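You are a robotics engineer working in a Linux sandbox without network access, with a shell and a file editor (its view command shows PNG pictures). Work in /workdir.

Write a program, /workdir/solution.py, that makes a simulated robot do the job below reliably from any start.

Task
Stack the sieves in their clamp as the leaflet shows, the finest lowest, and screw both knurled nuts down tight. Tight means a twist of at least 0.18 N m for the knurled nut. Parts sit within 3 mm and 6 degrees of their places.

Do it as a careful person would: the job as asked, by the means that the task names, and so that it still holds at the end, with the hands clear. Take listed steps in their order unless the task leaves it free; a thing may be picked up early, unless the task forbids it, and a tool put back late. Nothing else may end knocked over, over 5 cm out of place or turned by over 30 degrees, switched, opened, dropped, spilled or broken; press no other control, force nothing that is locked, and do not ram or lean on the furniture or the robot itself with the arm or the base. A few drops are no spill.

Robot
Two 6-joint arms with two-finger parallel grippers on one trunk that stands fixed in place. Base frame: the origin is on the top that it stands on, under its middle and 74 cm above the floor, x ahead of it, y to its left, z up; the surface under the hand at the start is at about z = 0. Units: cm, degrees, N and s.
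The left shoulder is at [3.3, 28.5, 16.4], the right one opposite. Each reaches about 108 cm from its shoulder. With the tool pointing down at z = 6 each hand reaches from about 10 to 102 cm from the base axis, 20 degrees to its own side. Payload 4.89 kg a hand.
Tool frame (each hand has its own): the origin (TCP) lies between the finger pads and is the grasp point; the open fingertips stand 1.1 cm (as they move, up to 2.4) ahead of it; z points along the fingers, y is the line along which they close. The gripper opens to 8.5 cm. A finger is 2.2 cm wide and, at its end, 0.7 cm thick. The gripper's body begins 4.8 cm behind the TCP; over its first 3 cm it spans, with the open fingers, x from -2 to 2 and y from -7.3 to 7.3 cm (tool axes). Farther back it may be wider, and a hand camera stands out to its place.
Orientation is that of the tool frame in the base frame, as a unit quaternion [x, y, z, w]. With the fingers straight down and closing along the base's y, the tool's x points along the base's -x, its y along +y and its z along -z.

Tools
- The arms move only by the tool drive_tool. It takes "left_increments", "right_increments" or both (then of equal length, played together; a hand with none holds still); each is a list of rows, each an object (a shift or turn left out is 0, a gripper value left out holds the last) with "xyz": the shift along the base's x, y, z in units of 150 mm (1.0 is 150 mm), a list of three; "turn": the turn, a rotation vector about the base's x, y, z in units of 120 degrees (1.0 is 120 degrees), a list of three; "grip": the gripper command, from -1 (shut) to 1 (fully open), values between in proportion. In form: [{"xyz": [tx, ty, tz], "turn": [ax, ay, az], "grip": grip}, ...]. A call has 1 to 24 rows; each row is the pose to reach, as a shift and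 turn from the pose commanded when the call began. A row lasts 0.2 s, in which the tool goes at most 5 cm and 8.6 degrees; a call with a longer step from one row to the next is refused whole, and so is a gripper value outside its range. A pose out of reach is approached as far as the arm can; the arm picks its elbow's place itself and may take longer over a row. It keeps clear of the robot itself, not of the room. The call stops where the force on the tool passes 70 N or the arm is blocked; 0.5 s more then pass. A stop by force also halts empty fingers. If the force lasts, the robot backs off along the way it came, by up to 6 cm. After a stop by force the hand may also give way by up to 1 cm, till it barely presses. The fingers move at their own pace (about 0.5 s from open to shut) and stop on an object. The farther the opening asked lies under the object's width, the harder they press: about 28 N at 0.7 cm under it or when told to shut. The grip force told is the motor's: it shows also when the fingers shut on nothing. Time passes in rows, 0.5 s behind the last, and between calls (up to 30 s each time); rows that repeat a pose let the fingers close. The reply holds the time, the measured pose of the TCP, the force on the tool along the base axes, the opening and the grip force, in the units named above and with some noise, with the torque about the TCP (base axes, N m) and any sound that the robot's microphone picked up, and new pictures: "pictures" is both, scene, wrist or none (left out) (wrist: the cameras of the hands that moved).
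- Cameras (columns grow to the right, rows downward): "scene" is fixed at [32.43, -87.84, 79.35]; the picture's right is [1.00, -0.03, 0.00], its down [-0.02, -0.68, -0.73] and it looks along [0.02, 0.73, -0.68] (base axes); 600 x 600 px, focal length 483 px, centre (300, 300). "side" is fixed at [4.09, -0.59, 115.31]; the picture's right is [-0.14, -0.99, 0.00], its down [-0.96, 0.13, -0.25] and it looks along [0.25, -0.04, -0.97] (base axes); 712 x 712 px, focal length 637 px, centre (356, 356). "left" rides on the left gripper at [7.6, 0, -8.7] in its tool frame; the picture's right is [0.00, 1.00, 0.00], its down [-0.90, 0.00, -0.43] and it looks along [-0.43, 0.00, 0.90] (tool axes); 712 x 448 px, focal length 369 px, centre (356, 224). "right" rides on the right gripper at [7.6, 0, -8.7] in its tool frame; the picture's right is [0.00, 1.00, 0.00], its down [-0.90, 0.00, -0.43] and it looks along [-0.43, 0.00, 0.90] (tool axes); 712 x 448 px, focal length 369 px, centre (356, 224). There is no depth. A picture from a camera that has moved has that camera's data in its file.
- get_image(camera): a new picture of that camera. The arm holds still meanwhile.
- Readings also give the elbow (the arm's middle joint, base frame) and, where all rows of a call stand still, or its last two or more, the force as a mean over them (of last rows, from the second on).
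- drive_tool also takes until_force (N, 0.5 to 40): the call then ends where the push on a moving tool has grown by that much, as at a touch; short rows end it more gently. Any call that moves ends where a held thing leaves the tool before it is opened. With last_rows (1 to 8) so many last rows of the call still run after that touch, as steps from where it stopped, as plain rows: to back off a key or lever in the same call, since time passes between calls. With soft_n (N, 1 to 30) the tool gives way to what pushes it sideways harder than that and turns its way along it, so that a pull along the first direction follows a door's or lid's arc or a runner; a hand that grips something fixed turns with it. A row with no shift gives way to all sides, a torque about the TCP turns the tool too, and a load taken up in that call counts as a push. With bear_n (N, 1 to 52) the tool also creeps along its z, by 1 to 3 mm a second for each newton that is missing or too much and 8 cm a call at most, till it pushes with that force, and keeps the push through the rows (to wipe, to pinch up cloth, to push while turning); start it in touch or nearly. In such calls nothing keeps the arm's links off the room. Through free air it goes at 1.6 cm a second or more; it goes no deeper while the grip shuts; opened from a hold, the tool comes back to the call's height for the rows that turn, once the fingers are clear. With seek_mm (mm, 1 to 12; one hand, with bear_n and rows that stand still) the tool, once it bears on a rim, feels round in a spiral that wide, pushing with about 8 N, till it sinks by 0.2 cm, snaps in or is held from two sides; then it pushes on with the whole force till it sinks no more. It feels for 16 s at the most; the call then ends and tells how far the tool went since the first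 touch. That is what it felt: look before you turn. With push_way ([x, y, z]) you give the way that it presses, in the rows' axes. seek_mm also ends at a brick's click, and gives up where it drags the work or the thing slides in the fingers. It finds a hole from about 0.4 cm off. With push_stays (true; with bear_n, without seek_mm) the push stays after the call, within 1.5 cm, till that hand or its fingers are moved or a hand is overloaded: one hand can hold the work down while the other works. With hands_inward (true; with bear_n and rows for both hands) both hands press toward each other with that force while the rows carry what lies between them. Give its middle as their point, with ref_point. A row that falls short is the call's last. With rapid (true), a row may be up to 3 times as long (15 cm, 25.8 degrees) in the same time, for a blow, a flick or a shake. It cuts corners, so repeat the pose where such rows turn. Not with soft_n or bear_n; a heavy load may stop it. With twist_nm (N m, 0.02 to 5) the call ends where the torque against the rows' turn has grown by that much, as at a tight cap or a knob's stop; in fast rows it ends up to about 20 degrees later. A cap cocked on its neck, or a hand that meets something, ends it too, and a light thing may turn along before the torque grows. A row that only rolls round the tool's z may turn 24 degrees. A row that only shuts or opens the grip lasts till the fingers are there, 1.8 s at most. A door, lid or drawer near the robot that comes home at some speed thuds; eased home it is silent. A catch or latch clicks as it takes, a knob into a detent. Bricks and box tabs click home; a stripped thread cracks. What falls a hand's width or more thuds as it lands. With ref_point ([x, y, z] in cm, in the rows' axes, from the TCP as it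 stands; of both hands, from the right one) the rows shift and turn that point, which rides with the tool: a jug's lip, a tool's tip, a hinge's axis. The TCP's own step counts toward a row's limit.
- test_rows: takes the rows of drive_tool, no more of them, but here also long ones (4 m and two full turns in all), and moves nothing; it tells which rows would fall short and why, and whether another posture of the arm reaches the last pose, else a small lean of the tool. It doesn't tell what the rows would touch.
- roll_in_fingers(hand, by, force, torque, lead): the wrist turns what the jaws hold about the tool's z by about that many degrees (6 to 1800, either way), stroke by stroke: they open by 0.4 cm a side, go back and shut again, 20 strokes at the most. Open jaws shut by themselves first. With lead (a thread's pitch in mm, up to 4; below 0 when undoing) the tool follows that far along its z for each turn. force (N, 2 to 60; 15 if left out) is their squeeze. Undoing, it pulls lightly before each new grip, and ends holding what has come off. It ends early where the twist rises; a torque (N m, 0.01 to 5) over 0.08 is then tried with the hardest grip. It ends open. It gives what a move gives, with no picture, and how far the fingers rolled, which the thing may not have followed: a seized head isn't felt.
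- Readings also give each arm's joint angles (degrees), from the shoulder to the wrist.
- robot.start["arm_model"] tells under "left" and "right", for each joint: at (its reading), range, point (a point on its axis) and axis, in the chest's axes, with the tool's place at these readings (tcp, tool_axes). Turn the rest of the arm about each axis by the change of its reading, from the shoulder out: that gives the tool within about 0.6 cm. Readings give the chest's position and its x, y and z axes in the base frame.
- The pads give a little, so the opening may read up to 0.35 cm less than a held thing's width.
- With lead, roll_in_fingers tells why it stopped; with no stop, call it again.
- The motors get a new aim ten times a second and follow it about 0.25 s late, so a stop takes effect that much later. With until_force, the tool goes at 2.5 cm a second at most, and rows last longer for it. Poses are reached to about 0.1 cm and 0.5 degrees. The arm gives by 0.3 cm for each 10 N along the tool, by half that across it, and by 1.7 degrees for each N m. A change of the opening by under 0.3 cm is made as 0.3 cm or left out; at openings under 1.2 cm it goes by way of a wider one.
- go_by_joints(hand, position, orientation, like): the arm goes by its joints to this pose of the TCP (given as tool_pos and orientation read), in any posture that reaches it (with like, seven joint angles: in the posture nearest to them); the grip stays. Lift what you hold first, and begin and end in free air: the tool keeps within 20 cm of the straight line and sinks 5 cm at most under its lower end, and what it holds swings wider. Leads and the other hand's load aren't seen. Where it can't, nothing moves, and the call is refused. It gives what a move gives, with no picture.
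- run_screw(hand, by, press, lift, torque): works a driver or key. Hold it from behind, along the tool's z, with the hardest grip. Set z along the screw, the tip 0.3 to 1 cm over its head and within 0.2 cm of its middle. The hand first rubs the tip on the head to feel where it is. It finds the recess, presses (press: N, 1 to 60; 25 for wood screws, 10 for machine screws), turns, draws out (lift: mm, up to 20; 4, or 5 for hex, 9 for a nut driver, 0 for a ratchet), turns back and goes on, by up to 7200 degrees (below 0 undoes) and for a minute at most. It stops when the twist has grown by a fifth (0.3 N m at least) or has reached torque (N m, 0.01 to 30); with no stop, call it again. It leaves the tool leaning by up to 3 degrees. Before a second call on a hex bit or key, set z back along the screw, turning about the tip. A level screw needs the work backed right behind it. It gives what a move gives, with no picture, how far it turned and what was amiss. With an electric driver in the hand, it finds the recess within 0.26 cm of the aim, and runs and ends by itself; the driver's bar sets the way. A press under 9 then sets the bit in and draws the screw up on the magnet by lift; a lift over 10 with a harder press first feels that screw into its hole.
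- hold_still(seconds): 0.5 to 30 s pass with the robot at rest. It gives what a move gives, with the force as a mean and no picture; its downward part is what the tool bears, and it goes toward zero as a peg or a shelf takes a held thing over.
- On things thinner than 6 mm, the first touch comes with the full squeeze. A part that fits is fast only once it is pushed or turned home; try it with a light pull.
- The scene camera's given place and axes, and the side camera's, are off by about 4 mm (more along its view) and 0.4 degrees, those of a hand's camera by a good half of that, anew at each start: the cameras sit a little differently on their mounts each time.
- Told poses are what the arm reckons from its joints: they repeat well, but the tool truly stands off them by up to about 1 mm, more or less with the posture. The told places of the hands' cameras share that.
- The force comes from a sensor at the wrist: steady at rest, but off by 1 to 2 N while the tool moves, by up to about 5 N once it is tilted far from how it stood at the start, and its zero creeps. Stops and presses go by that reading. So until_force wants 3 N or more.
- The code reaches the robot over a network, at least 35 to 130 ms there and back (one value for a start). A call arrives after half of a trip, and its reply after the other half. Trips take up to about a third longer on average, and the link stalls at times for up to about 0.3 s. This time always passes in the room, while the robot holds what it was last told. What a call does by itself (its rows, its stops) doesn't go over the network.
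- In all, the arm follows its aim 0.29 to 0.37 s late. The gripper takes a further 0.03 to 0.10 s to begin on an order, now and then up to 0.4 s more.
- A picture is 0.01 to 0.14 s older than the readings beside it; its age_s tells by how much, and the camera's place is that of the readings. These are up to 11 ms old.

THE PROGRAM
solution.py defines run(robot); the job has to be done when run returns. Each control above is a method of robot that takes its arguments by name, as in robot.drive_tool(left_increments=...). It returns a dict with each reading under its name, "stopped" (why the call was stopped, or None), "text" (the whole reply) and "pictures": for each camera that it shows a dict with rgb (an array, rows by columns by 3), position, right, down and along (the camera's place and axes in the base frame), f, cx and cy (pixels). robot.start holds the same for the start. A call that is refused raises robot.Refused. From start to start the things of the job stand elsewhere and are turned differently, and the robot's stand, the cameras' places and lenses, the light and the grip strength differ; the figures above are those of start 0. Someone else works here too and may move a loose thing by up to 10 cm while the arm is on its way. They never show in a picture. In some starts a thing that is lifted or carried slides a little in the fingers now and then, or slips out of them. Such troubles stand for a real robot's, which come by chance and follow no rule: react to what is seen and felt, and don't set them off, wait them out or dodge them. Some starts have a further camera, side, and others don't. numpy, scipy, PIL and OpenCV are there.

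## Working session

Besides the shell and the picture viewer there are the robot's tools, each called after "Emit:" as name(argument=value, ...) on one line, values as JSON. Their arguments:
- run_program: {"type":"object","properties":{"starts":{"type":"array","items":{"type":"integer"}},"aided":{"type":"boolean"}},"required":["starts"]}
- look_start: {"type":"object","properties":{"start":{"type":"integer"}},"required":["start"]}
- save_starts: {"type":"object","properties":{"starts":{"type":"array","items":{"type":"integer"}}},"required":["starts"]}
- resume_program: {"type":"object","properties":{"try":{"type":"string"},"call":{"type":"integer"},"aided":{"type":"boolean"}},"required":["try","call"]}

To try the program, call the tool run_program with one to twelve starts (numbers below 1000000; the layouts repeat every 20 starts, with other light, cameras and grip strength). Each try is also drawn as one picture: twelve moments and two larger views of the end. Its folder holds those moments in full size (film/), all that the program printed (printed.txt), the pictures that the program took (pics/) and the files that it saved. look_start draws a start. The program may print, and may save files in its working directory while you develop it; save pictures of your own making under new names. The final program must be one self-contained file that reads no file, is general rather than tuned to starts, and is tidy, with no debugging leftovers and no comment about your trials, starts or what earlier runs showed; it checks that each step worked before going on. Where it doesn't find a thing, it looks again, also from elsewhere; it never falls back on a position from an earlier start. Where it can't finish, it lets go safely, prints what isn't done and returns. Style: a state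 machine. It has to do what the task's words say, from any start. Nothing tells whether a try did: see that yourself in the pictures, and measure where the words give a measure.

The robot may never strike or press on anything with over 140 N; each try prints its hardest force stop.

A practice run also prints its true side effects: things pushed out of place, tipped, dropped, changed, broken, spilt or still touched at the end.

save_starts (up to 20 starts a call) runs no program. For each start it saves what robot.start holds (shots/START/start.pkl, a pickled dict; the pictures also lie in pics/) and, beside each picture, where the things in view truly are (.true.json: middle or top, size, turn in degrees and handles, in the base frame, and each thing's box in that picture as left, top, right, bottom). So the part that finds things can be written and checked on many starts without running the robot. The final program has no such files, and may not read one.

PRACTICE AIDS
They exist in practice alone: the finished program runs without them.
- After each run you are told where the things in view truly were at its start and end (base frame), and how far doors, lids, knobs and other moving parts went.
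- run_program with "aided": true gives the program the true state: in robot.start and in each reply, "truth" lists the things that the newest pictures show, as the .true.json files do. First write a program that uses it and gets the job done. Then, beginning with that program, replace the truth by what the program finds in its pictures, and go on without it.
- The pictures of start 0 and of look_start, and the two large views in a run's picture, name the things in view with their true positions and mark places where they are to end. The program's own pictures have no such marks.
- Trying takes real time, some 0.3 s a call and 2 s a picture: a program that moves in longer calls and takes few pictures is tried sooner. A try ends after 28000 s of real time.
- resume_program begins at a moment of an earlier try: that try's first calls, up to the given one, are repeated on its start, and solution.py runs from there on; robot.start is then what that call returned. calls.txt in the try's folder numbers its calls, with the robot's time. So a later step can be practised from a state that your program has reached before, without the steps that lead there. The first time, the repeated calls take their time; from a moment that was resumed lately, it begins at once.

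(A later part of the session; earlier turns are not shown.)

Emit:
run_program(starts=[136,156,176,196,203,205,207,209,211,218,219,214])

```text
start 136: the program ran to its end; ended at 1030 s after 388 calls; force stops 0; side effects: none; picture: runs/026_start136/film.png
truly, at the start (base frame, cm): sieve clamp middle [26.3, -10.0, 11.9], turned -76.0 degrees; collecting pan middle [12.4, -0.4, 1.3], turned -71.0 degrees; purple sieve middle [35.5, -35.6, 1.3], turned -129.0 degrees; blue sieve middle [30.3, 23.9, 1.3], turned -87.0 degrees; teal sieve middle [28.2, -45.1, 1.3], turned -94.0 degrees; green sieve middle [22.5, 12.2, 1.3], turned -102.0 degrees; yellow sieve middle [26.2, -26.0, 1.3], turned -87.0 degrees; orange sieve middle [42.5, 15.4, 1.3], turned -67.0 degrees; red sieve middle [13.4, -27.6, 1.3], turned -29.0 degrees; sieve lid middle [16.4, 23.2, 1.2], turned -60.0 degrees; clamp bar middle [45.8, 1.4, 0.7], turned -104.0 degrees; thick washer middle [34.7, 10.6, 0.5], turned -107.0 degrees; thick washer middle [37.6, -26.7, 0.5], turned -77.0 degrees; knurled nut middle [44.0, -22.3, 0.8], turned -174.0 degrees; knurled nut middle [43.1, -32.3, 0.8], turned 146.0 degrees; leaflet middle [63.6, -3.1, 13.3], turned -95.0 degrees
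truly, at the end (base frame, cm): sieve clamp middle [26.3, -10.0, 11.9], turned -75.0 degrees; collecting pan middle [26.2, -9.9, 3.2], turned -163.0 degrees; purple sieve middle [26.2, -9.9, 5.2], turned -74.0 degrees; blue sieve middle [26.2, -9.9, 7.2], turned -76.0 degrees; teal sieve middle [26.3, -9.9, 9.2], turned -76.0 degrees; green sieve middle [26.3, -10.0, 11.2], turned -76.0 degrees; yellow sieve middle [26.3, -10.0, 13.2], turned -76.0 degrees; orange sieve middle [26.3, -9.9, 15.2], turned -77.0 degrees; red sieve middle [26.3, -9.9, 17.2], turned -77.0 degrees; sieve lid middle [26.3, -9.9, 19.1], turned -81.0 degrees; clamp bar middle [26.3, -10.0, 21.1], turned -75.0 degrees; thick washer middle [24.6, -3.2, 22.3], turned -158.0 degrees; thick washer middle [28.0, -16.8, 22.3], turned -97.0 degrees; knurled nut middle [24.5, -3.2, 23.6], turned 167.0 degrees; knurled nut middle [28.0, -16.7, 23.6], turned 153.0 degrees
setback: the left arm was stopped in row 3 (left hand): the held thing left the tool; the commanded pose is now the measured one
setback: the left arm was stopped in row 3 (left hand): the held thing left the tool; the commanded pose is now the measured one
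done: the sieves are stacked and both nuts are tight
207 MB real 1584 s, sim 1029 s, 388 calls

start 156: the program ran to its end; ended at 972 s after 347 calls; force stops 0; side effects: none; picture: runs/026_start156/film.png
truly, at the start (base frame, cm): sieve clamp middle [26.3, -10.0, 11.9], turned -76.0 degrees; collecting pan middle [12.4, -0.4, 1.3], turned -71.0 degrees; purple sieve middle [35.5, -35.5, 1.3], turned -129.0 degrees; blue sieve middle [30.3, 23.9, 1.3], turned -87.0 degrees; teal sieve middle [28.2, -45.1, 1.3], turned -94.0 degrees; green sieve middle [22.5, 12.2, 1.3], turned -102.0 degrees; yellow sieve middle [26.2, -26.0, 1.3], turned -87.0 degrees; orange sieve middle [42.5, 15.4, 1.3], turned -67.0 degrees; red sieve middle [13.4, -27.6, 1.3], turned -29.0 degrees; sieve lid middle [16.4, 23.2, 1.2], turned -60.0 degrees; clamp bar middle [45.8, 1.4, 0.7], turned -104.0 degrees; thick washer middle [34.7, 10.6, 0.5], turned -107.0 degrees; thick washer middle [37.6, -26.7, 0.5], turned -77.0 degrees; knurled nut middle [44.0, -22.3, 0.8], turned -174.0 degrees; knurled nut middle [43.1, -32.2, 0.8], turned 146.0 degrees; leaflet middle [63.6, -3.1, 13.3], turned -95.0 degrees
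truly, at the end (base frame, cm): sieve clamp middle [26.3, -10.0, 11.9], turned -76.0 degrees; collecting pan middle [26.3, -10.0, 3.2], turned -166.0 degrees; purple sieve middle [26.3, -10.0, 5.2], turned -75.0 degrees; blue sieve middle [26.4, -10.0, 7.2], turned -77.0 degrees; teal sieve middle [26.4, -10.1, 9.2], turned -77.0 degrees; green sieve middle [26.4, -10.1, 11.2], turned -77.0 degrees; yellow sieve middle [26.4, -10.1, 13.2], turned -76.0 degrees; orange sieve middle [26.4, -10.1, 15.2], turned -76.0 degrees; red sieve middle [26.4, -10.1, 17.2], turned -76.0 degrees; sieve lid middle [26.4, -10.1, 19.1], turned -81.0 degrees; clamp bar middle [26.3, -10.0, 21.1], turned -76.0 degrees; thick washer middle [24.6, -3.2, 22.3], turned -158.0 degrees; thick washer middle [28.0, -16.8, 22.3], turned -97.0 degrees; knurled nut middle [24.6, -3.2, 23.6], turned 26.0 degrees; knurled nut middle [28.0, -16.8, 23.6], turned 148.0 degrees
done: the sieves are stacked and both nuts are tight
206 MB real 1565 s, sim 972 s, 347 calls

start 176: the program ran to its end; ended at 1003 s after 351 calls; force stops 0; side effects: none; picture: runs/026_start176/film.png
truly, at the start (base frame, cm): sieve clamp middle [26.3, -10.0, 11.9], turned -76.0 degrees; collecting pan middle [12.4, -0.4, 1.3], turned -71.0 degrees; purple sieve middle [35.5, -35.6, 1.3], turned -129.0 degrees; blue sieve middle [30.3, 23.9, 1.3], turned -87.0 degrees; teal sieve middle [28.2, -45.1, 1.3], turned -94.0 degrees; green sieve middle [22.5, 12.2, 1.3], turned -102.0 degrees; yellow sieve middle [26.2, -26.0, 1.3], turned -87.0 degrees; orange sieve middle [42.5, 15.4, 1.3], turned -67.0 degrees; red sieve middle [13.4, -27.6, 1.3], turned -29.0 degrees; sieve lid middle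 [16.4, 23.2, 1.2], turned -60.0 degrees; clamp bar middle [45.8, 1.4, 0.7], turned -104.0 degrees; thick washer middle [34.7, 10.6, 0.5], turned -107.0 degrees; thick washer middle [37.6, -26.7, 0.5], turned -77.0 degrees; knurled nut middle [44.0, -22.3, 0.8], turned -174.0 degrees; knurled nut middle [43.1, -32.3, 0.8], turned 146.0 degrees; leaflet middle [63.6, -3.1, 13.3], turned -95.0 degrees
truly, at the end (base frame, cm): sieve clamp middle [26.2, -10.0, 11.9], turned -76.0 degrees; collecting pan middle [26.3, -10.0, 3.2], turned -117.0 degrees; purple sieve middle [26.3, -10.0, 5.2], turned -74.0 degrees; blue sieve middle [26.2, -10.0, 7.2], turned -76.0 degrees; teal sieve middle [26.2, -10.0, 9.2], turned -76.0 degrees; green sieve middle [26.2, -10.0, 11.2], turned -76.0 degrees; yellow sieve middle [26.2, -10.0, 13.2], turned -77.0 degrees; orange sieve middle [26.2, -9.9, 15.2], turned -76.0 degrees; red sieve middle [26.2, -9.9, 17.2], turned -76.0 degrees; sieve lid middle [26.3, -9.9, 19.1], turned -86.0 degrees; clamp bar middle [26.3, -10.0, 21.1], turned -75.0 degrees; thick washer middle [24.6, -3.2, 22.3], turned -154.0 degrees; thick washer middle [28.0, -16.8, 22.3], turned -97.0 degrees; knurled nut middle [24.5, -3.2, 23.6], turned -136.0 degrees; knurled nut middle [28.0, -16.8, 23.6], turned 152.0 degrees
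done: the sieves are stacked and both nuts are tight
207 MB real 1658 s, sim 1003 s, 351 calls

start 196: the program ran to its end; ended at 966 s after 347 calls; force stops 0; side effects: none; picture: runs/026_start196/film.png
truly, at the start (base frame, cm): sieve clamp middle [26.3, -10.0, 11.9], turned -76.0 degrees; collecting pan middle [12.4, -0.4, 1.3], turned -71.0 degrees; purple sieve middle [35.5, -35.6, 1.3], turned -129.0 degrees; blue sieve middle [30.3, 23.9, 1.3], turned -87.0 degrees; teal sieve middle [28.2, -45.1, 1.3], turned -94.0 degrees; green sieve middle [22.5, 12.2, 1.3], turned -102.0 degrees; yellow sieve middle [26.2, -26.0, 1.3], turned -87.0 degrees; orange sieve middle [42.5, 15.4, 1.3], turned -67.0 degrees; red sieve middle [13.4, -27.6, 1.3], turned -29.0 degrees; sieve lid middle [16.4, 23.2, 1.2], turned -60.0 degrees; clamp bar middle [45.8, 1.4, 0.7], turned -104.0 degrees; thick washer middle [34.7, 10.6, 0.5], turned -107.0 degrees; thick washer middle [37.6, -26.7, 0.5], turned -77.0 degrees; knurled nut middle [44.0, -22.3, 0.8], turned -174.0 degrees; knurled nut middle [43.1, -32.3, 0.8], turned 146.0 degrees; leaflet middle [63.6, -3.1, 13.3], turned -95.0 degrees
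truly, at the end (base frame, cm): sieve clamp middle [26.3, -10.0, 11.9], turned -76.0 degrees; collecting pan middle [26.3, -9.9, 3.2], turned -166.0 degrees; purple sieve middle [26.3, -10.0, 5.2], turned -69.0 degrees; blue sieve middle [26.3, -10.0, 7.2], turned -77.0 degrees; teal sieve middle [26.3, -10.0, 9.2], turned -77.0 degrees; green sieve middle [26.3, -10.0, 11.2], turned -77.0 degrees; yellow sieve middle [26.3, -10.0, 13.2], turned -76.0 degrees; orange sieve middle [26.4, -10.0, 15.2], turned -77.0 degrees; red sieve middle [26.4, -10.0, 17.2], turned -77.0 degrees; sieve lid middle [26.4, -10.0, 19.1], turned -81.0 degrees; clamp bar middle [26.4, -10.0, 21.1], turned -76.0 degrees; thick washer middle [24.6, -3.2, 22.3], turned -159.0 degrees; thick washer middle [28.1, -16.8, 22.3], turned -85.0 degrees; knurled nut middle [24.5, -3.2, 23.6], turned 172.0 degrees; knurled nut middle [28.0, -16.7, 23.6], turned 150.0 degrees
done: the sieves are stacked and both nuts are tight
206 MB real 1569 s, sim 966 s, 347 calls

start 203: the program ran to its end; ended at 934 s after 344 calls; force stops 0; side effects: none; picture: runs/026_start203/film.png
truly, at the start (base frame, cm): sieve clamp middle [26.5, -14.5, 11.9], turned -126.0 degrees; collecting pan middle [21.4, 1.1, 1.3], turned -78.0 degrees; purple sieve middle [39.3, -39.7, 1.3], turned -96.0 degrees; blue sieve middle [36.1, 22.0, 1.3], turned -103.0 degrees; teal sieve middle [35.2, -52.8, 1.3], turned -69.0 degrees; green sieve middle [22.1, 13.5, 1.3], turned -102.0 degrees; yellow sieve middle [24.2, -30.7, 1.3], turned -68.0 degrees; orange sieve middle [35.1, 8.8, 1.3], turned -92.0 degrees; red sieve middle [29.7, -41.4, 1.3], turned -99.0 degrees; sieve lid middle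 [13.3, 19.6, 1.2], turned -129.0 degrees; clamp bar middle [43.2, 3.6, 0.7], turned -96.0 degrees; thick washer middle [29.0, -0.9, 0.5], turned -77.0 degrees; thick washer middle [35.2, -30.2, 0.5], turned -65.0 degrees; knurled nut middle [41.9, -29.2, 0.8], turned 177.0 degrees; knurled nut middle [52.3, -33.1, 0.8], turned -164.0 degrees; leaflet middle [61.9, -5.5, 13.3], turned -90.0 degrees
truly, at the end (base frame, cm): sieve clamp middle [26.5, -14.5, 11.9], turned -126.0 degrees; collecting pan middle [26.5, -14.5, 3.2], turned -100.0 degrees; purple sieve middle [26.5, -14.5, 5.2], turned -124.0 degrees; blue sieve middle [26.5, -14.5, 7.2], turned -126.0 degrees; teal sieve middle [26.5, -14.5, 9.2], turned -126.0 degrees; green sieve middle [26.5, -14.5, 11.2], turned -125.0 degrees; yellow sieve middle [26.5, -14.4, 13.2], turned -126.0 degrees; orange sieve middle [26.5, -14.4, 15.2], turned -126.0 degrees; red sieve middle [26.5, -14.5, 17.2], turned -125.0 degrees; sieve lid middle [26.5, -14.5, 19.1], turned 109.0 degrees; clamp bar middle [26.5, -14.6, 21.1], turned -126.0 degrees; thick washer middle [30.5, -8.9, 22.3], turned -49.0 degrees; thick washer middle [22.4, -20.2, 22.3], turned -76.0 degrees; knurled nut middle [30.6, -8.8, 23.6], turned 149.0 degrees; knurled nut middle [22.4, -20.2, 23.6], turned -180.0 degrees
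setback: the left arm was stopped in row 3 (left hand): the held thing left the tool; the commanded pose is now the measured one
done: the sieves are stacked and both nuts are tight
206 MB real 1536 s, sim 934 s, 344 calls

start 205: the program ran to its end; ended at 947 s after 370 calls; force stops 0; side effects: none; picture: runs/026_start205/film.png
truly, at the start (base frame, cm): sieve clamp middle [28.4, -1.4, 11.9], turned -94.0 degrees; collecting pan middle [14.7, 15.3, 1.3], turned -110.0 degrees; purple sieve middle [33.3, -29.9, 1.3], turned -89.0 degrees; blue sieve middle [34.8, 35.0, 1.3], turned -113.0 degrees; teal sieve middle [24.4, -35.1, 1.3], turned -69.0 degrees; green sieve middle [24.7, 29.0, 1.3], turned -80.0 degrees; yellow sieve middle [15.3, -16.4, 1.3], turned -76.0 degrees; orange sieve middle [33.2, 25.7, 1.3], turned -70.0 degrees; red sieve middle [16.0, -24.4, 1.3], turned -87.0 degrees; sieve lid middle [14.7, 24.3, 1.2], turned -79.0 degrees; clamp bar middle [39.6, 12.3, 0.7], turned -90.0 degrees; thick washer middle [26.0, 17.3, 0.5], turned -102.0 degrees; thick washer middle [30.7, -18.8, 0.5], turned -55.0 degrees; knurled nut middle [37.8, -9.2, 0.8], turned -179.0 degrees; knurled nut middle [49.7, -17.2, 0.8], turned 179.0 degrees; leaflet middle [58.9, 9.9, 13.3], turned -80.0 degrees
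truly, at the end (base frame, cm): sieve clamp middle [28.4, -1.4, 11.9], turned -94.0 degrees; collecting pan middle [28.4, -1.4, 3.2], turned -129.0 degrees; purple sieve middle [28.3, -1.4, 5.2], turned -93.0 degrees; blue sieve middle [28.3, -1.4, 7.2], turned -95.0 degrees; teal sieve middle [28.3, -1.4, 9.2], turned -93.0 degrees; green sieve middle [28.3, -1.4, 11.2], turned -95.0 degrees; yellow sieve middle [28.3, -1.4, 13.2], turned -95.0 degrees; orange sieve middle [28.3, -1.4, 15.2], turned -95.0 degrees; red sieve middle [28.3, -1.4, 17.2], turned -95.0 degrees; sieve lid middle [28.3, -1.4, 19.1], turned -65.0 degrees; clamp bar middle [28.5, -1.4, 21.1], turned -94.0 degrees; thick washer middle [28.9, 5.6, 22.3], turned -142.0 degrees; thick washer middle [27.9, -8.4, 22.3], turned -20.0 degrees; knurled nut middle [28.9, 5.6, 23.6], turned -175.0 degrees; knurled nut middle [27.9, -8.4, 23.6], turned -163.0 degrees
done: the sieves are stacked and both nuts are tight
207 MB real 1576 s, sim 947 s, 370 calls

start 207: the program ran to its end; ended at 1025 s after 418 calls; force stops 0; side effects: none; picture: runs/026_start207/film.png
truly, at the start (base frame, cm): sieve clamp middle [27.4, -9.9, 11.9], turned -80.0 degrees; collecting pan middle [15.3, 1.8, 1.3], turned -64.0 degrees; purple sieve middle [40.2, -36.8, 1.3], turned -120.0 degrees; blue sieve middle [33.1, 25.3, 1.3], turned -79.0 degrees; teal sieve middle [31.9, -48.6, 1.3], turned -94.0 degrees; green sieve middle [24.6, 7.8, 1.3], turned -102.0 degrees; yellow sieve middle [17.7, -25.7, 1.3], turned -51.0 degrees; orange sieve middle [32.7, 14.7, 1.3], turned -81.0 degrees; red sieve middle [27.9, -38.0, 1.3], turned -67.0 degrees; sieve lid middle [23.7, 22.3,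 1.2], turned -85.0 degrees; clamp bar middle [43.5, 14.0, 0.7], turned -110.0 degrees; thick washer middle [37.2, -0.6, 0.5], turned -105.0 degrees; thick washer middle [33.6, -26.7, 0.5], turned -83.0 degrees; knurled nut middle [45.9, -25.8, 0.8], turned -171.0 degrees; knurled nut middle [38.8, -25.4, 0.8], turned 172.0 degrees; leaflet middle [63.0, 1.9, 13.3], turned -98.0 degrees
truly, at the end (base frame, cm): sieve clamp middle [27.3, -9.9, 11.9], turned -80.0 degrees; collecting pan middle [27.3, -9.9, 3.2], turned 26.0 degrees; purple sieve middle [27.4, -9.9, 5.2], turned -80.0 degrees; blue sieve middle [27.4, -9.9, 7.2], turned -81.0 degrees; teal sieve middle [27.4, -9.9, 9.2], turned -81.0 degrees; green sieve middle [27.4, -9.9, 11.2], turned -81.0 degrees; yellow sieve middle [27.4, -9.9, 13.2], turned -79.0 degrees; orange sieve middle [27.4, -9.9, 15.2], turned -81.0 degrees; red sieve middle [27.4, -9.9, 17.2], turned -80.0 degrees; sieve lid middle [27.5, -9.9, 19.1], turned -126.0 degrees; clamp bar middle [27.4, -9.9, 21.1], turned -80.0 degrees; thick washer middle [26.2, -3.0, 22.3], turned -135.0 degrees; thick washer middle [28.6, -16.8, 22.3], turned -58.0 degrees; knurled nut middle [28.5, -16.8, 23.6], turned -170.0 degrees; knurled nut middle [26.1, -3.0, 23.6], turned 151.0 degrees
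setback: the right arm was stopped in row 5 (right hand): the held thing left the tool; the commanded pose is now the measured one
setback: the right arm was stopped in row 4 (right hand): the held thing left the tool; the commanded pose is now the measured one
done: the sieves are stacked and both nuts are tight
205 MB real 1565 s, sim 1024 s, 418 calls

start 209: the program ran to its end; ended at 941 s after 358 calls; force stops 0; side effects: none; picture: runs/026_start209/film.png
truly, at the start (base frame, cm): sieve clamp middle [27.7, -10.0, 11.9], turned -106.0 degrees; collecting pan middle [24.9, 5.1, 1.3], turned -83.0 degrees; purple sieve middle [33.4, -32.7, 1.3], turned -96.0 degrees; blue sieve middle [30.2, 27.8, 1.3], turned -100.0 degrees; teal sieve middle [35.0, -41.9, 1.3], turned -95.0 degrees; green sieve middle [11.0, 6.8, 1.3], turned -126.0 degrees; yellow sieve middle [12.6, -17.8, 1.3], turned -95.0 degrees; orange sieve middle [22.9, 17.1, 1.3], turned -100.0 degrees; red sieve middle [18.2, -29.6, 1.3], turned -87.0 degrees; sieve lid middle [13.9, 18.9, 1.2], turned -106.0 degrees; clamp bar middle [44.2, 14.3, 0.7], turned -96.0 degrees; thick washer middle [45.3, -5.9, 0.5], turned -108.0 degrees; thick washer middle [26.2, -26.3, 0.5], turned -88.0 degrees; knurled nut middle [41.7, -25.1, 0.8], turned 167.0 degrees; knurled nut middle [43.1, -37.7, 0.8], turned -162.0 degrees; leaflet middle [61.6, -4.0, 13.3], turned -86.0 degrees
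truly, at the end (base frame, cm): sieve clamp middle [27.8, -10.0, 11.9], turned -106.0 degrees; collecting pan middle [27.8, -10.1, 3.2], turned -100.0 degrees; purple sieve middle [27.8, -10.0, 5.2], turned -106.0 degrees; blue sieve middle [27.8, -10.0, 7.2], turned -106.0 degrees; teal sieve middle [27.8, -10.0, 9.2], turned -106.0 degrees; green sieve middle [27.8, -9.9, 11.2], turned -106.0 degrees; yellow sieve middle [27.8, -10.0, 13.2], turned -106.0 degrees; orange sieve middle [27.8, -10.0, 15.2], turned -107.0 degrees; red sieve middle [27.7, -10.0, 17.2], turned -106.0 degrees; sieve lid middle [27.8, -10.0, 19.1], turned -127.0 degrees; clamp bar middle [27.9, -10.0, 21.1], turned -106.0 degrees; thick washer middle [25.8, -16.8, 22.3], turned -79.0 degrees; thick washer middle [29.8, -3.4, 22.3], turned -43.0 degrees; knurled nut middle [29.7, -3.3, 23.6], turned 177.0 degrees; knurled nut middle [25.8, -16.8, 23.6], turned 176.0 degrees
done: the sieves are stacked and both nuts are tight
206 MB real 1502 s, sim 941 s, 358 calls

start 211: the program ran to its end; ended at 973 s after 367 calls; force stops 0; side effects: none; picture: runs/026_start211/film.png
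truly, at the start (base frame, cm): sieve clamp middle [25.9, 1.1, 11.9], turned -107.0 degrees; collecting pan middle [21.9, 17.7, 1.3], turned -89.0 degrees; purple sieve middle [39.9, -24.8, 1.3], turned -130.0 degrees; blue sieve middle [32.4, 35.5, 1.3], turned -106.0 degrees; teal sieve middle [14.7, -27.0, 1.3], turned -80.0 degrees; green sieve middle [12.4, 16.5, 1.3], turned -108.0 degrees; yellow sieve middle [23.8, -15.8, 1.3], turned -63.0 degrees; orange sieve middle [34.2, 24.8, 1.3], turned -76.0 degrees; red sieve middle [23.7, -28.6, 1.3], turned -55.0 degrees; sieve lid middle [11.2, 25.7, 1.2], turned -59.0 degrees; clamp bar middle [45.3, 21.7, 0.7], turned -82.0 degrees; thick washer middle [38.5, 4.9, 0.5], turned -69.0 degrees; thick washer middle [43.7, -11.5, 0.5], turned -71.0 degrees; knurled nut middle [38.6, -13.9, 0.8], turned 159.0 degrees; knurled nut middle [47.2, -22.8, 0.8], turned 163.0 degrees; leaflet middle [61.2, 10.5, 13.3], turned -89.0 degrees
truly, at the end (base frame, cm): sieve clamp middle [25.9, 1.0, 11.9], turned -107.0 degrees; collecting pan middle [25.9, 1.1, 3.2], turned -140.0 degrees; purple sieve middle [26.0, 1.1, 5.2], turned -106.0 degrees; blue sieve middle [26.0, 1.1, 7.2], turned -106.0 degrees; teal sieve middle [26.0, 1.1, 9.2], turned -106.0 degrees; green sieve middle [26.0, 1.1, 11.2], turned -106.0 degrees; yellow sieve middle [26.0, 1.0, 13.2], turned -106.0 degrees; orange sieve middle [25.9, 1.0, 15.2], turned -108.0 degrees; red sieve middle [25.9, 1.0, 17.2], turned -107.0 degrees; sieve lid middle [25.9, 1.1, 19.1], turned -32.0 degrees; clamp bar middle [26.0, 1.0, 21.1], turned -107.0 degrees; thick washer middle [28.0, 7.8, 22.3], turned -75.0 degrees; thick washer middle [23.9, -5.7, 22.3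], turned -28.0 degrees; knurled nut middle [28.0, 7.7, 23.6], turned 128.0 degrees; knurled nut middle [23.9, -5.6, 23.6], turned -176.0 degrees
done: the sieves are stacked and both nuts are tight
206 MB real 1612 s, sim 972 s, 367 calls

start 218: the program ran to its end; ended at 930 s after 353 calls; force stops 0; side effects: none; picture: runs/026_start218/film.png
truly, at the start (base frame, cm): sieve clamp middle [28.8, -10.0, 11.9], turned -84.0 degrees; collecting pan middle [15.1, -2.4, 1.3], turned -83.0 degrees; purple sieve middle [35.4, -32.9, 1.3], turned -126.0 degrees; blue sieve middle [45.0, 19.9, 1.3], turned -97.0 degrees; teal sieve middle [25.2, -47.9, 1.3], turned -73.0 degrees; green sieve middle [20.6, 9.4, 1.3], turned -92.0 degrees; yellow sieve middle [13.0, -24.5, 1.3], turned -110.0 degrees; orange sieve middle [30.1, 19.0, 1.3], turned -94.0 degrees; red sieve middle [25.1, -29.4, 1.3], turned -94.0 degrees; sieve lid middle [14.1, 19.3, 1.2], turned -100.0 degrees; clamp bar middle [41.3, 3.6, 0.7], turned -100.0 degrees; thick washer middle [35.0, 3.1, 0.5], turned -84.0 degrees; thick washer middle [38.4, -20.2, 0.5], turned -80.0 degrees; knurled nut middle [39.7, -25.8, 0.8], turned 177.0 degrees; knurled nut middle [43.7, -33.5, 0.8], turned 161.0 degrees; leaflet middle [60.9, -22.3, 13.3], turned -102.0 degrees
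truly, at the end (base frame, cm): sieve clamp middle [28.8, -10.0, 11.9], turned -85.0 degrees; collecting pan middle [28.8, -10.0, 3.2], turned -83.0 degrees; purple sieve middle [28.8, -10.0, 5.2], turned -83.0 degrees; blue sieve middle [28.8, -10.0, 7.2], turned -85.0 degrees; teal sieve middle [28.8, -10.0, 9.2], turned -85.0 degrees; green sieve middle [28.8, -10.0, 11.2], turned -85.0 degrees; yellow sieve middle [28.8, -10.1, 13.2], turned -84.0 degrees; orange sieve middle [28.8, -10.1, 15.2], turned -85.0 degrees; red sieve middle [28.8, -10.1, 17.2], turned -85.0 degrees; sieve lid middle [28.9, -10.1, 19.1], turned -126.0 degrees; clamp bar middle [28.8, -10.1, 21.1], turned -85.0 degrees; thick washer middle [28.2, -3.0, 22.3], turned -50.0 degrees; thick washer middle [29.4, -17.0, 22.3], turned -7.0 degrees; knurled nut middle [28.1, -3.1, 23.6], turned 156.0 degrees; knurled nut middle [29.4, -17.0, 23.6], turned 136.0 degrees
done: the sieves are stacked and both nuts are tight
206 MB real 1454 s, sim 929 s, 353 calls

start 219: the program ran to its end; ended at 1005 s after 380 calls; force stops 0; side effects: none; picture: runs/026_start219/film.png
truly, at the start (base frame, cm): sieve clamp middle [23.6, -0.3, 11.9], turned -71.0 degrees; collecting pan middle [25.8, 16.4, 1.3], turned -88.0 degrees; purple sieve middle [33.7, -25.4, 1.3], turned -92.0 degrees; blue sieve middle [40.7, 35.0, 1.3], turned -106.0 degrees; teal sieve middle [26.3, -36.6, 1.3], turned -69.0 degrees; green sieve middle [15.1, 19.9, 1.3], turned -83.0 degrees; yellow sieve middle [22.6, -16.3, 1.3], turned -83.0 degrees; orange sieve middle [24.4, 27.6, 1.3], turned -34.0 degrees; red sieve middle [11.2, -24.1, 1.3], turned -58.0 degrees; sieve lid middle [15.4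, 32.2, 1.2], turned -72.0 degrees; clamp bar middle [44.8, 11.7, 0.7], turned -75.0 degrees; thick washer middle [36.5, 12.8, 0.5], turned -121.0 degrees; thick washer middle [30.0, -14.7, 0.5], turned -57.0 degrees; knurled nut middle [42.8, -6.2, 0.8], turned -173.0 degrees; knurled nut middle [44.5, -13.2, 0.8], turned -163.0 degrees; leaflet middle [65.5, -9.7, 13.3], turned -90.0 degrees
truly, at the end (base frame, cm): sieve clamp middle [23.6, -0.3, 11.9], turned -71.0 degrees; collecting pan middle [23.6, -0.4, 3.2], turned -114.0 degrees; purple sieve middle [23.6, -0.4, 5.2], turned -70.0 degrees; blue sieve middle [23.5, -0.3, 7.2], turned -72.0 degrees; teal sieve middle [23.5, -0.3, 9.2], turned -71.0 degrees; green sieve middle [23.5, -0.3, 11.2], turned -73.0 degrees; yellow sieve middle [23.5, -0.3, 13.2], turned -71.0 degrees; orange sieve middle [23.5, -0.3, 15.2], turned -73.0 degrees; red sieve middle [23.6, -0.3, 17.2], turned -71.0 degrees; sieve lid middle [23.5, -0.3, 19.1], turned -62.0 degrees; clamp bar middle [23.6, -0.3, 21.1], turned -71.0 degrees; thick washer middle [21.3, 6.3, 22.3], turned -143.0 degrees; thick washer middle [25.9, -6.9, 22.3], turned -17.0 degrees; knurled nut middle [21.3, 6.3, 23.6], turned 164.0 degrees; knurled nut middle [25.8, -7.0, 23.6], turned -152.0 degrees
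setback: the right arm was stopped in row 3 (right hand): the held thing left the tool; the commanded pose is now the measured one
done: the sieves are stacked and both nuts are tight
206 MB real 1510 s, sim 1004 s, 380 calls

start 214: the program ran to its end; ended at 1002 s after 377 calls; force stops 0; side effects: none; picture: runs/026_start214/film.png
truly, at the start (base frame, cm): sieve clamp middle [52.7, 14.6, 2.8], turned 131.0 degrees; collecting pan middle [13.5, -6.5, 1.3], turned -55.0 degrees; purple sieve middle [33.5, -47.5, 1.3], turned -134.0 degrees; blue sieve middle [32.8, 18.6, 1.3], turned -122.0 degrees; teal sieve middle [12.8, -54.3, 1.3], turned -103.0 degrees; green sieve middle [23.8, 2.4, 1.3], turned -86.0 degrees; yellow sieve middle [14.0, -26.1, 1.3], turned -107.0 degrees; orange sieve middle [35.3, 6.3, 1.3], turned -50.0 degrees; red sieve middle [23.1, -45.1, 1.3], turned -74.0 degrees; sieve lid middle [20.6, 17.7, 1.2], turned -108.0 degrees; clamp bar middle [53.1, 1.3, 0.7], turned -65.0 degrees; thick washer middle [31.3, -3.5, 0.5], turned -81.0 degrees; thick washer middle [42.5, -25.4, 0.5], turned -111.0 degrees; knurled nut middle [39.3, -37.5, 0.8], turned -167.0 degrees; knurled nut middle [48.9, -43.9, 0.8], turned -173.0 degrees; leaflet middle [65.3, -21.0, 13.3], turned -99.0 degrees
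truly, at the end (base frame, cm): sieve clamp middle [39.2, 3.0, 11.9], turned 130.0 degrees; collecting pan middle [39.2, 3.1, 3.2], turned -64.0 degrees; purple sieve middle [39.2, 3.1, 5.2], turned -48.0 degrees; blue sieve middle [39.2, 3.1, 7.2], turned -51.0 degrees; teal sieve middle [39.3, 3.0, 9.2], turned -50.0 degrees; green sieve middle [39.3, 3.0, 11.2], turned -50.0 degrees; yellow sieve middle [39.3, 3.0, 13.2], turned -50.0 degrees; orange sieve middle [39.3, 3.0, 15.2], turned -50.0 degrees; red sieve middle [39.3, 3.0, 17.2], turned -51.0 degrees; sieve lid middle [39.3, 3.0, 19.1], turned -142.0 degrees; clamp bar middle [39.4, 3.0, 21.1], turned -50.0 degrees; thick washer middle [34.8, 8.3, 22.3], turned -70.0 degrees; thick washer middle [43.9, -2.3, 22.3], turned -76.0 degrees; knurled nut middle [34.7, 8.4, 23.6], turned -170.0 degrees; knurled nut middle [43.8, -2.3, 23.6], turned 175.0 degrees
setback: the right arm has no free way
done: the sieves are stacked and both nuts are tight
210 MB real 1548 s, sim 1001 s, 377 calls
```

```bash
cd /workdir && cp -r src src_v4 2>/dev/null; ls; wc -l src/*; ls runs | tail -20
```

```text
build.sh
dev
pics
runs
shots
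solution.py
solution_v2.py
src
src_v1
src_v2
src_v3
src_v4
start0
truth.py
    92 src/a_head.py
   143 src/b_kin.py
   398 src/c_see.py
   226 src/d_find.py
   171 src/e_arm.py
   350 src/f_scene.py
   194 src/g_plan.py
   469 src/h_job.py
  2043 total
024_start3
024_start5
025_start0
025_start2
025_start6
025_start7
025_start8
025_start9
026_start136
026_start156
026_start176
026_start196
026_start203
026_start205
026_start207
026_start209
026_start211
026_start214
026_start218
026_start219
```

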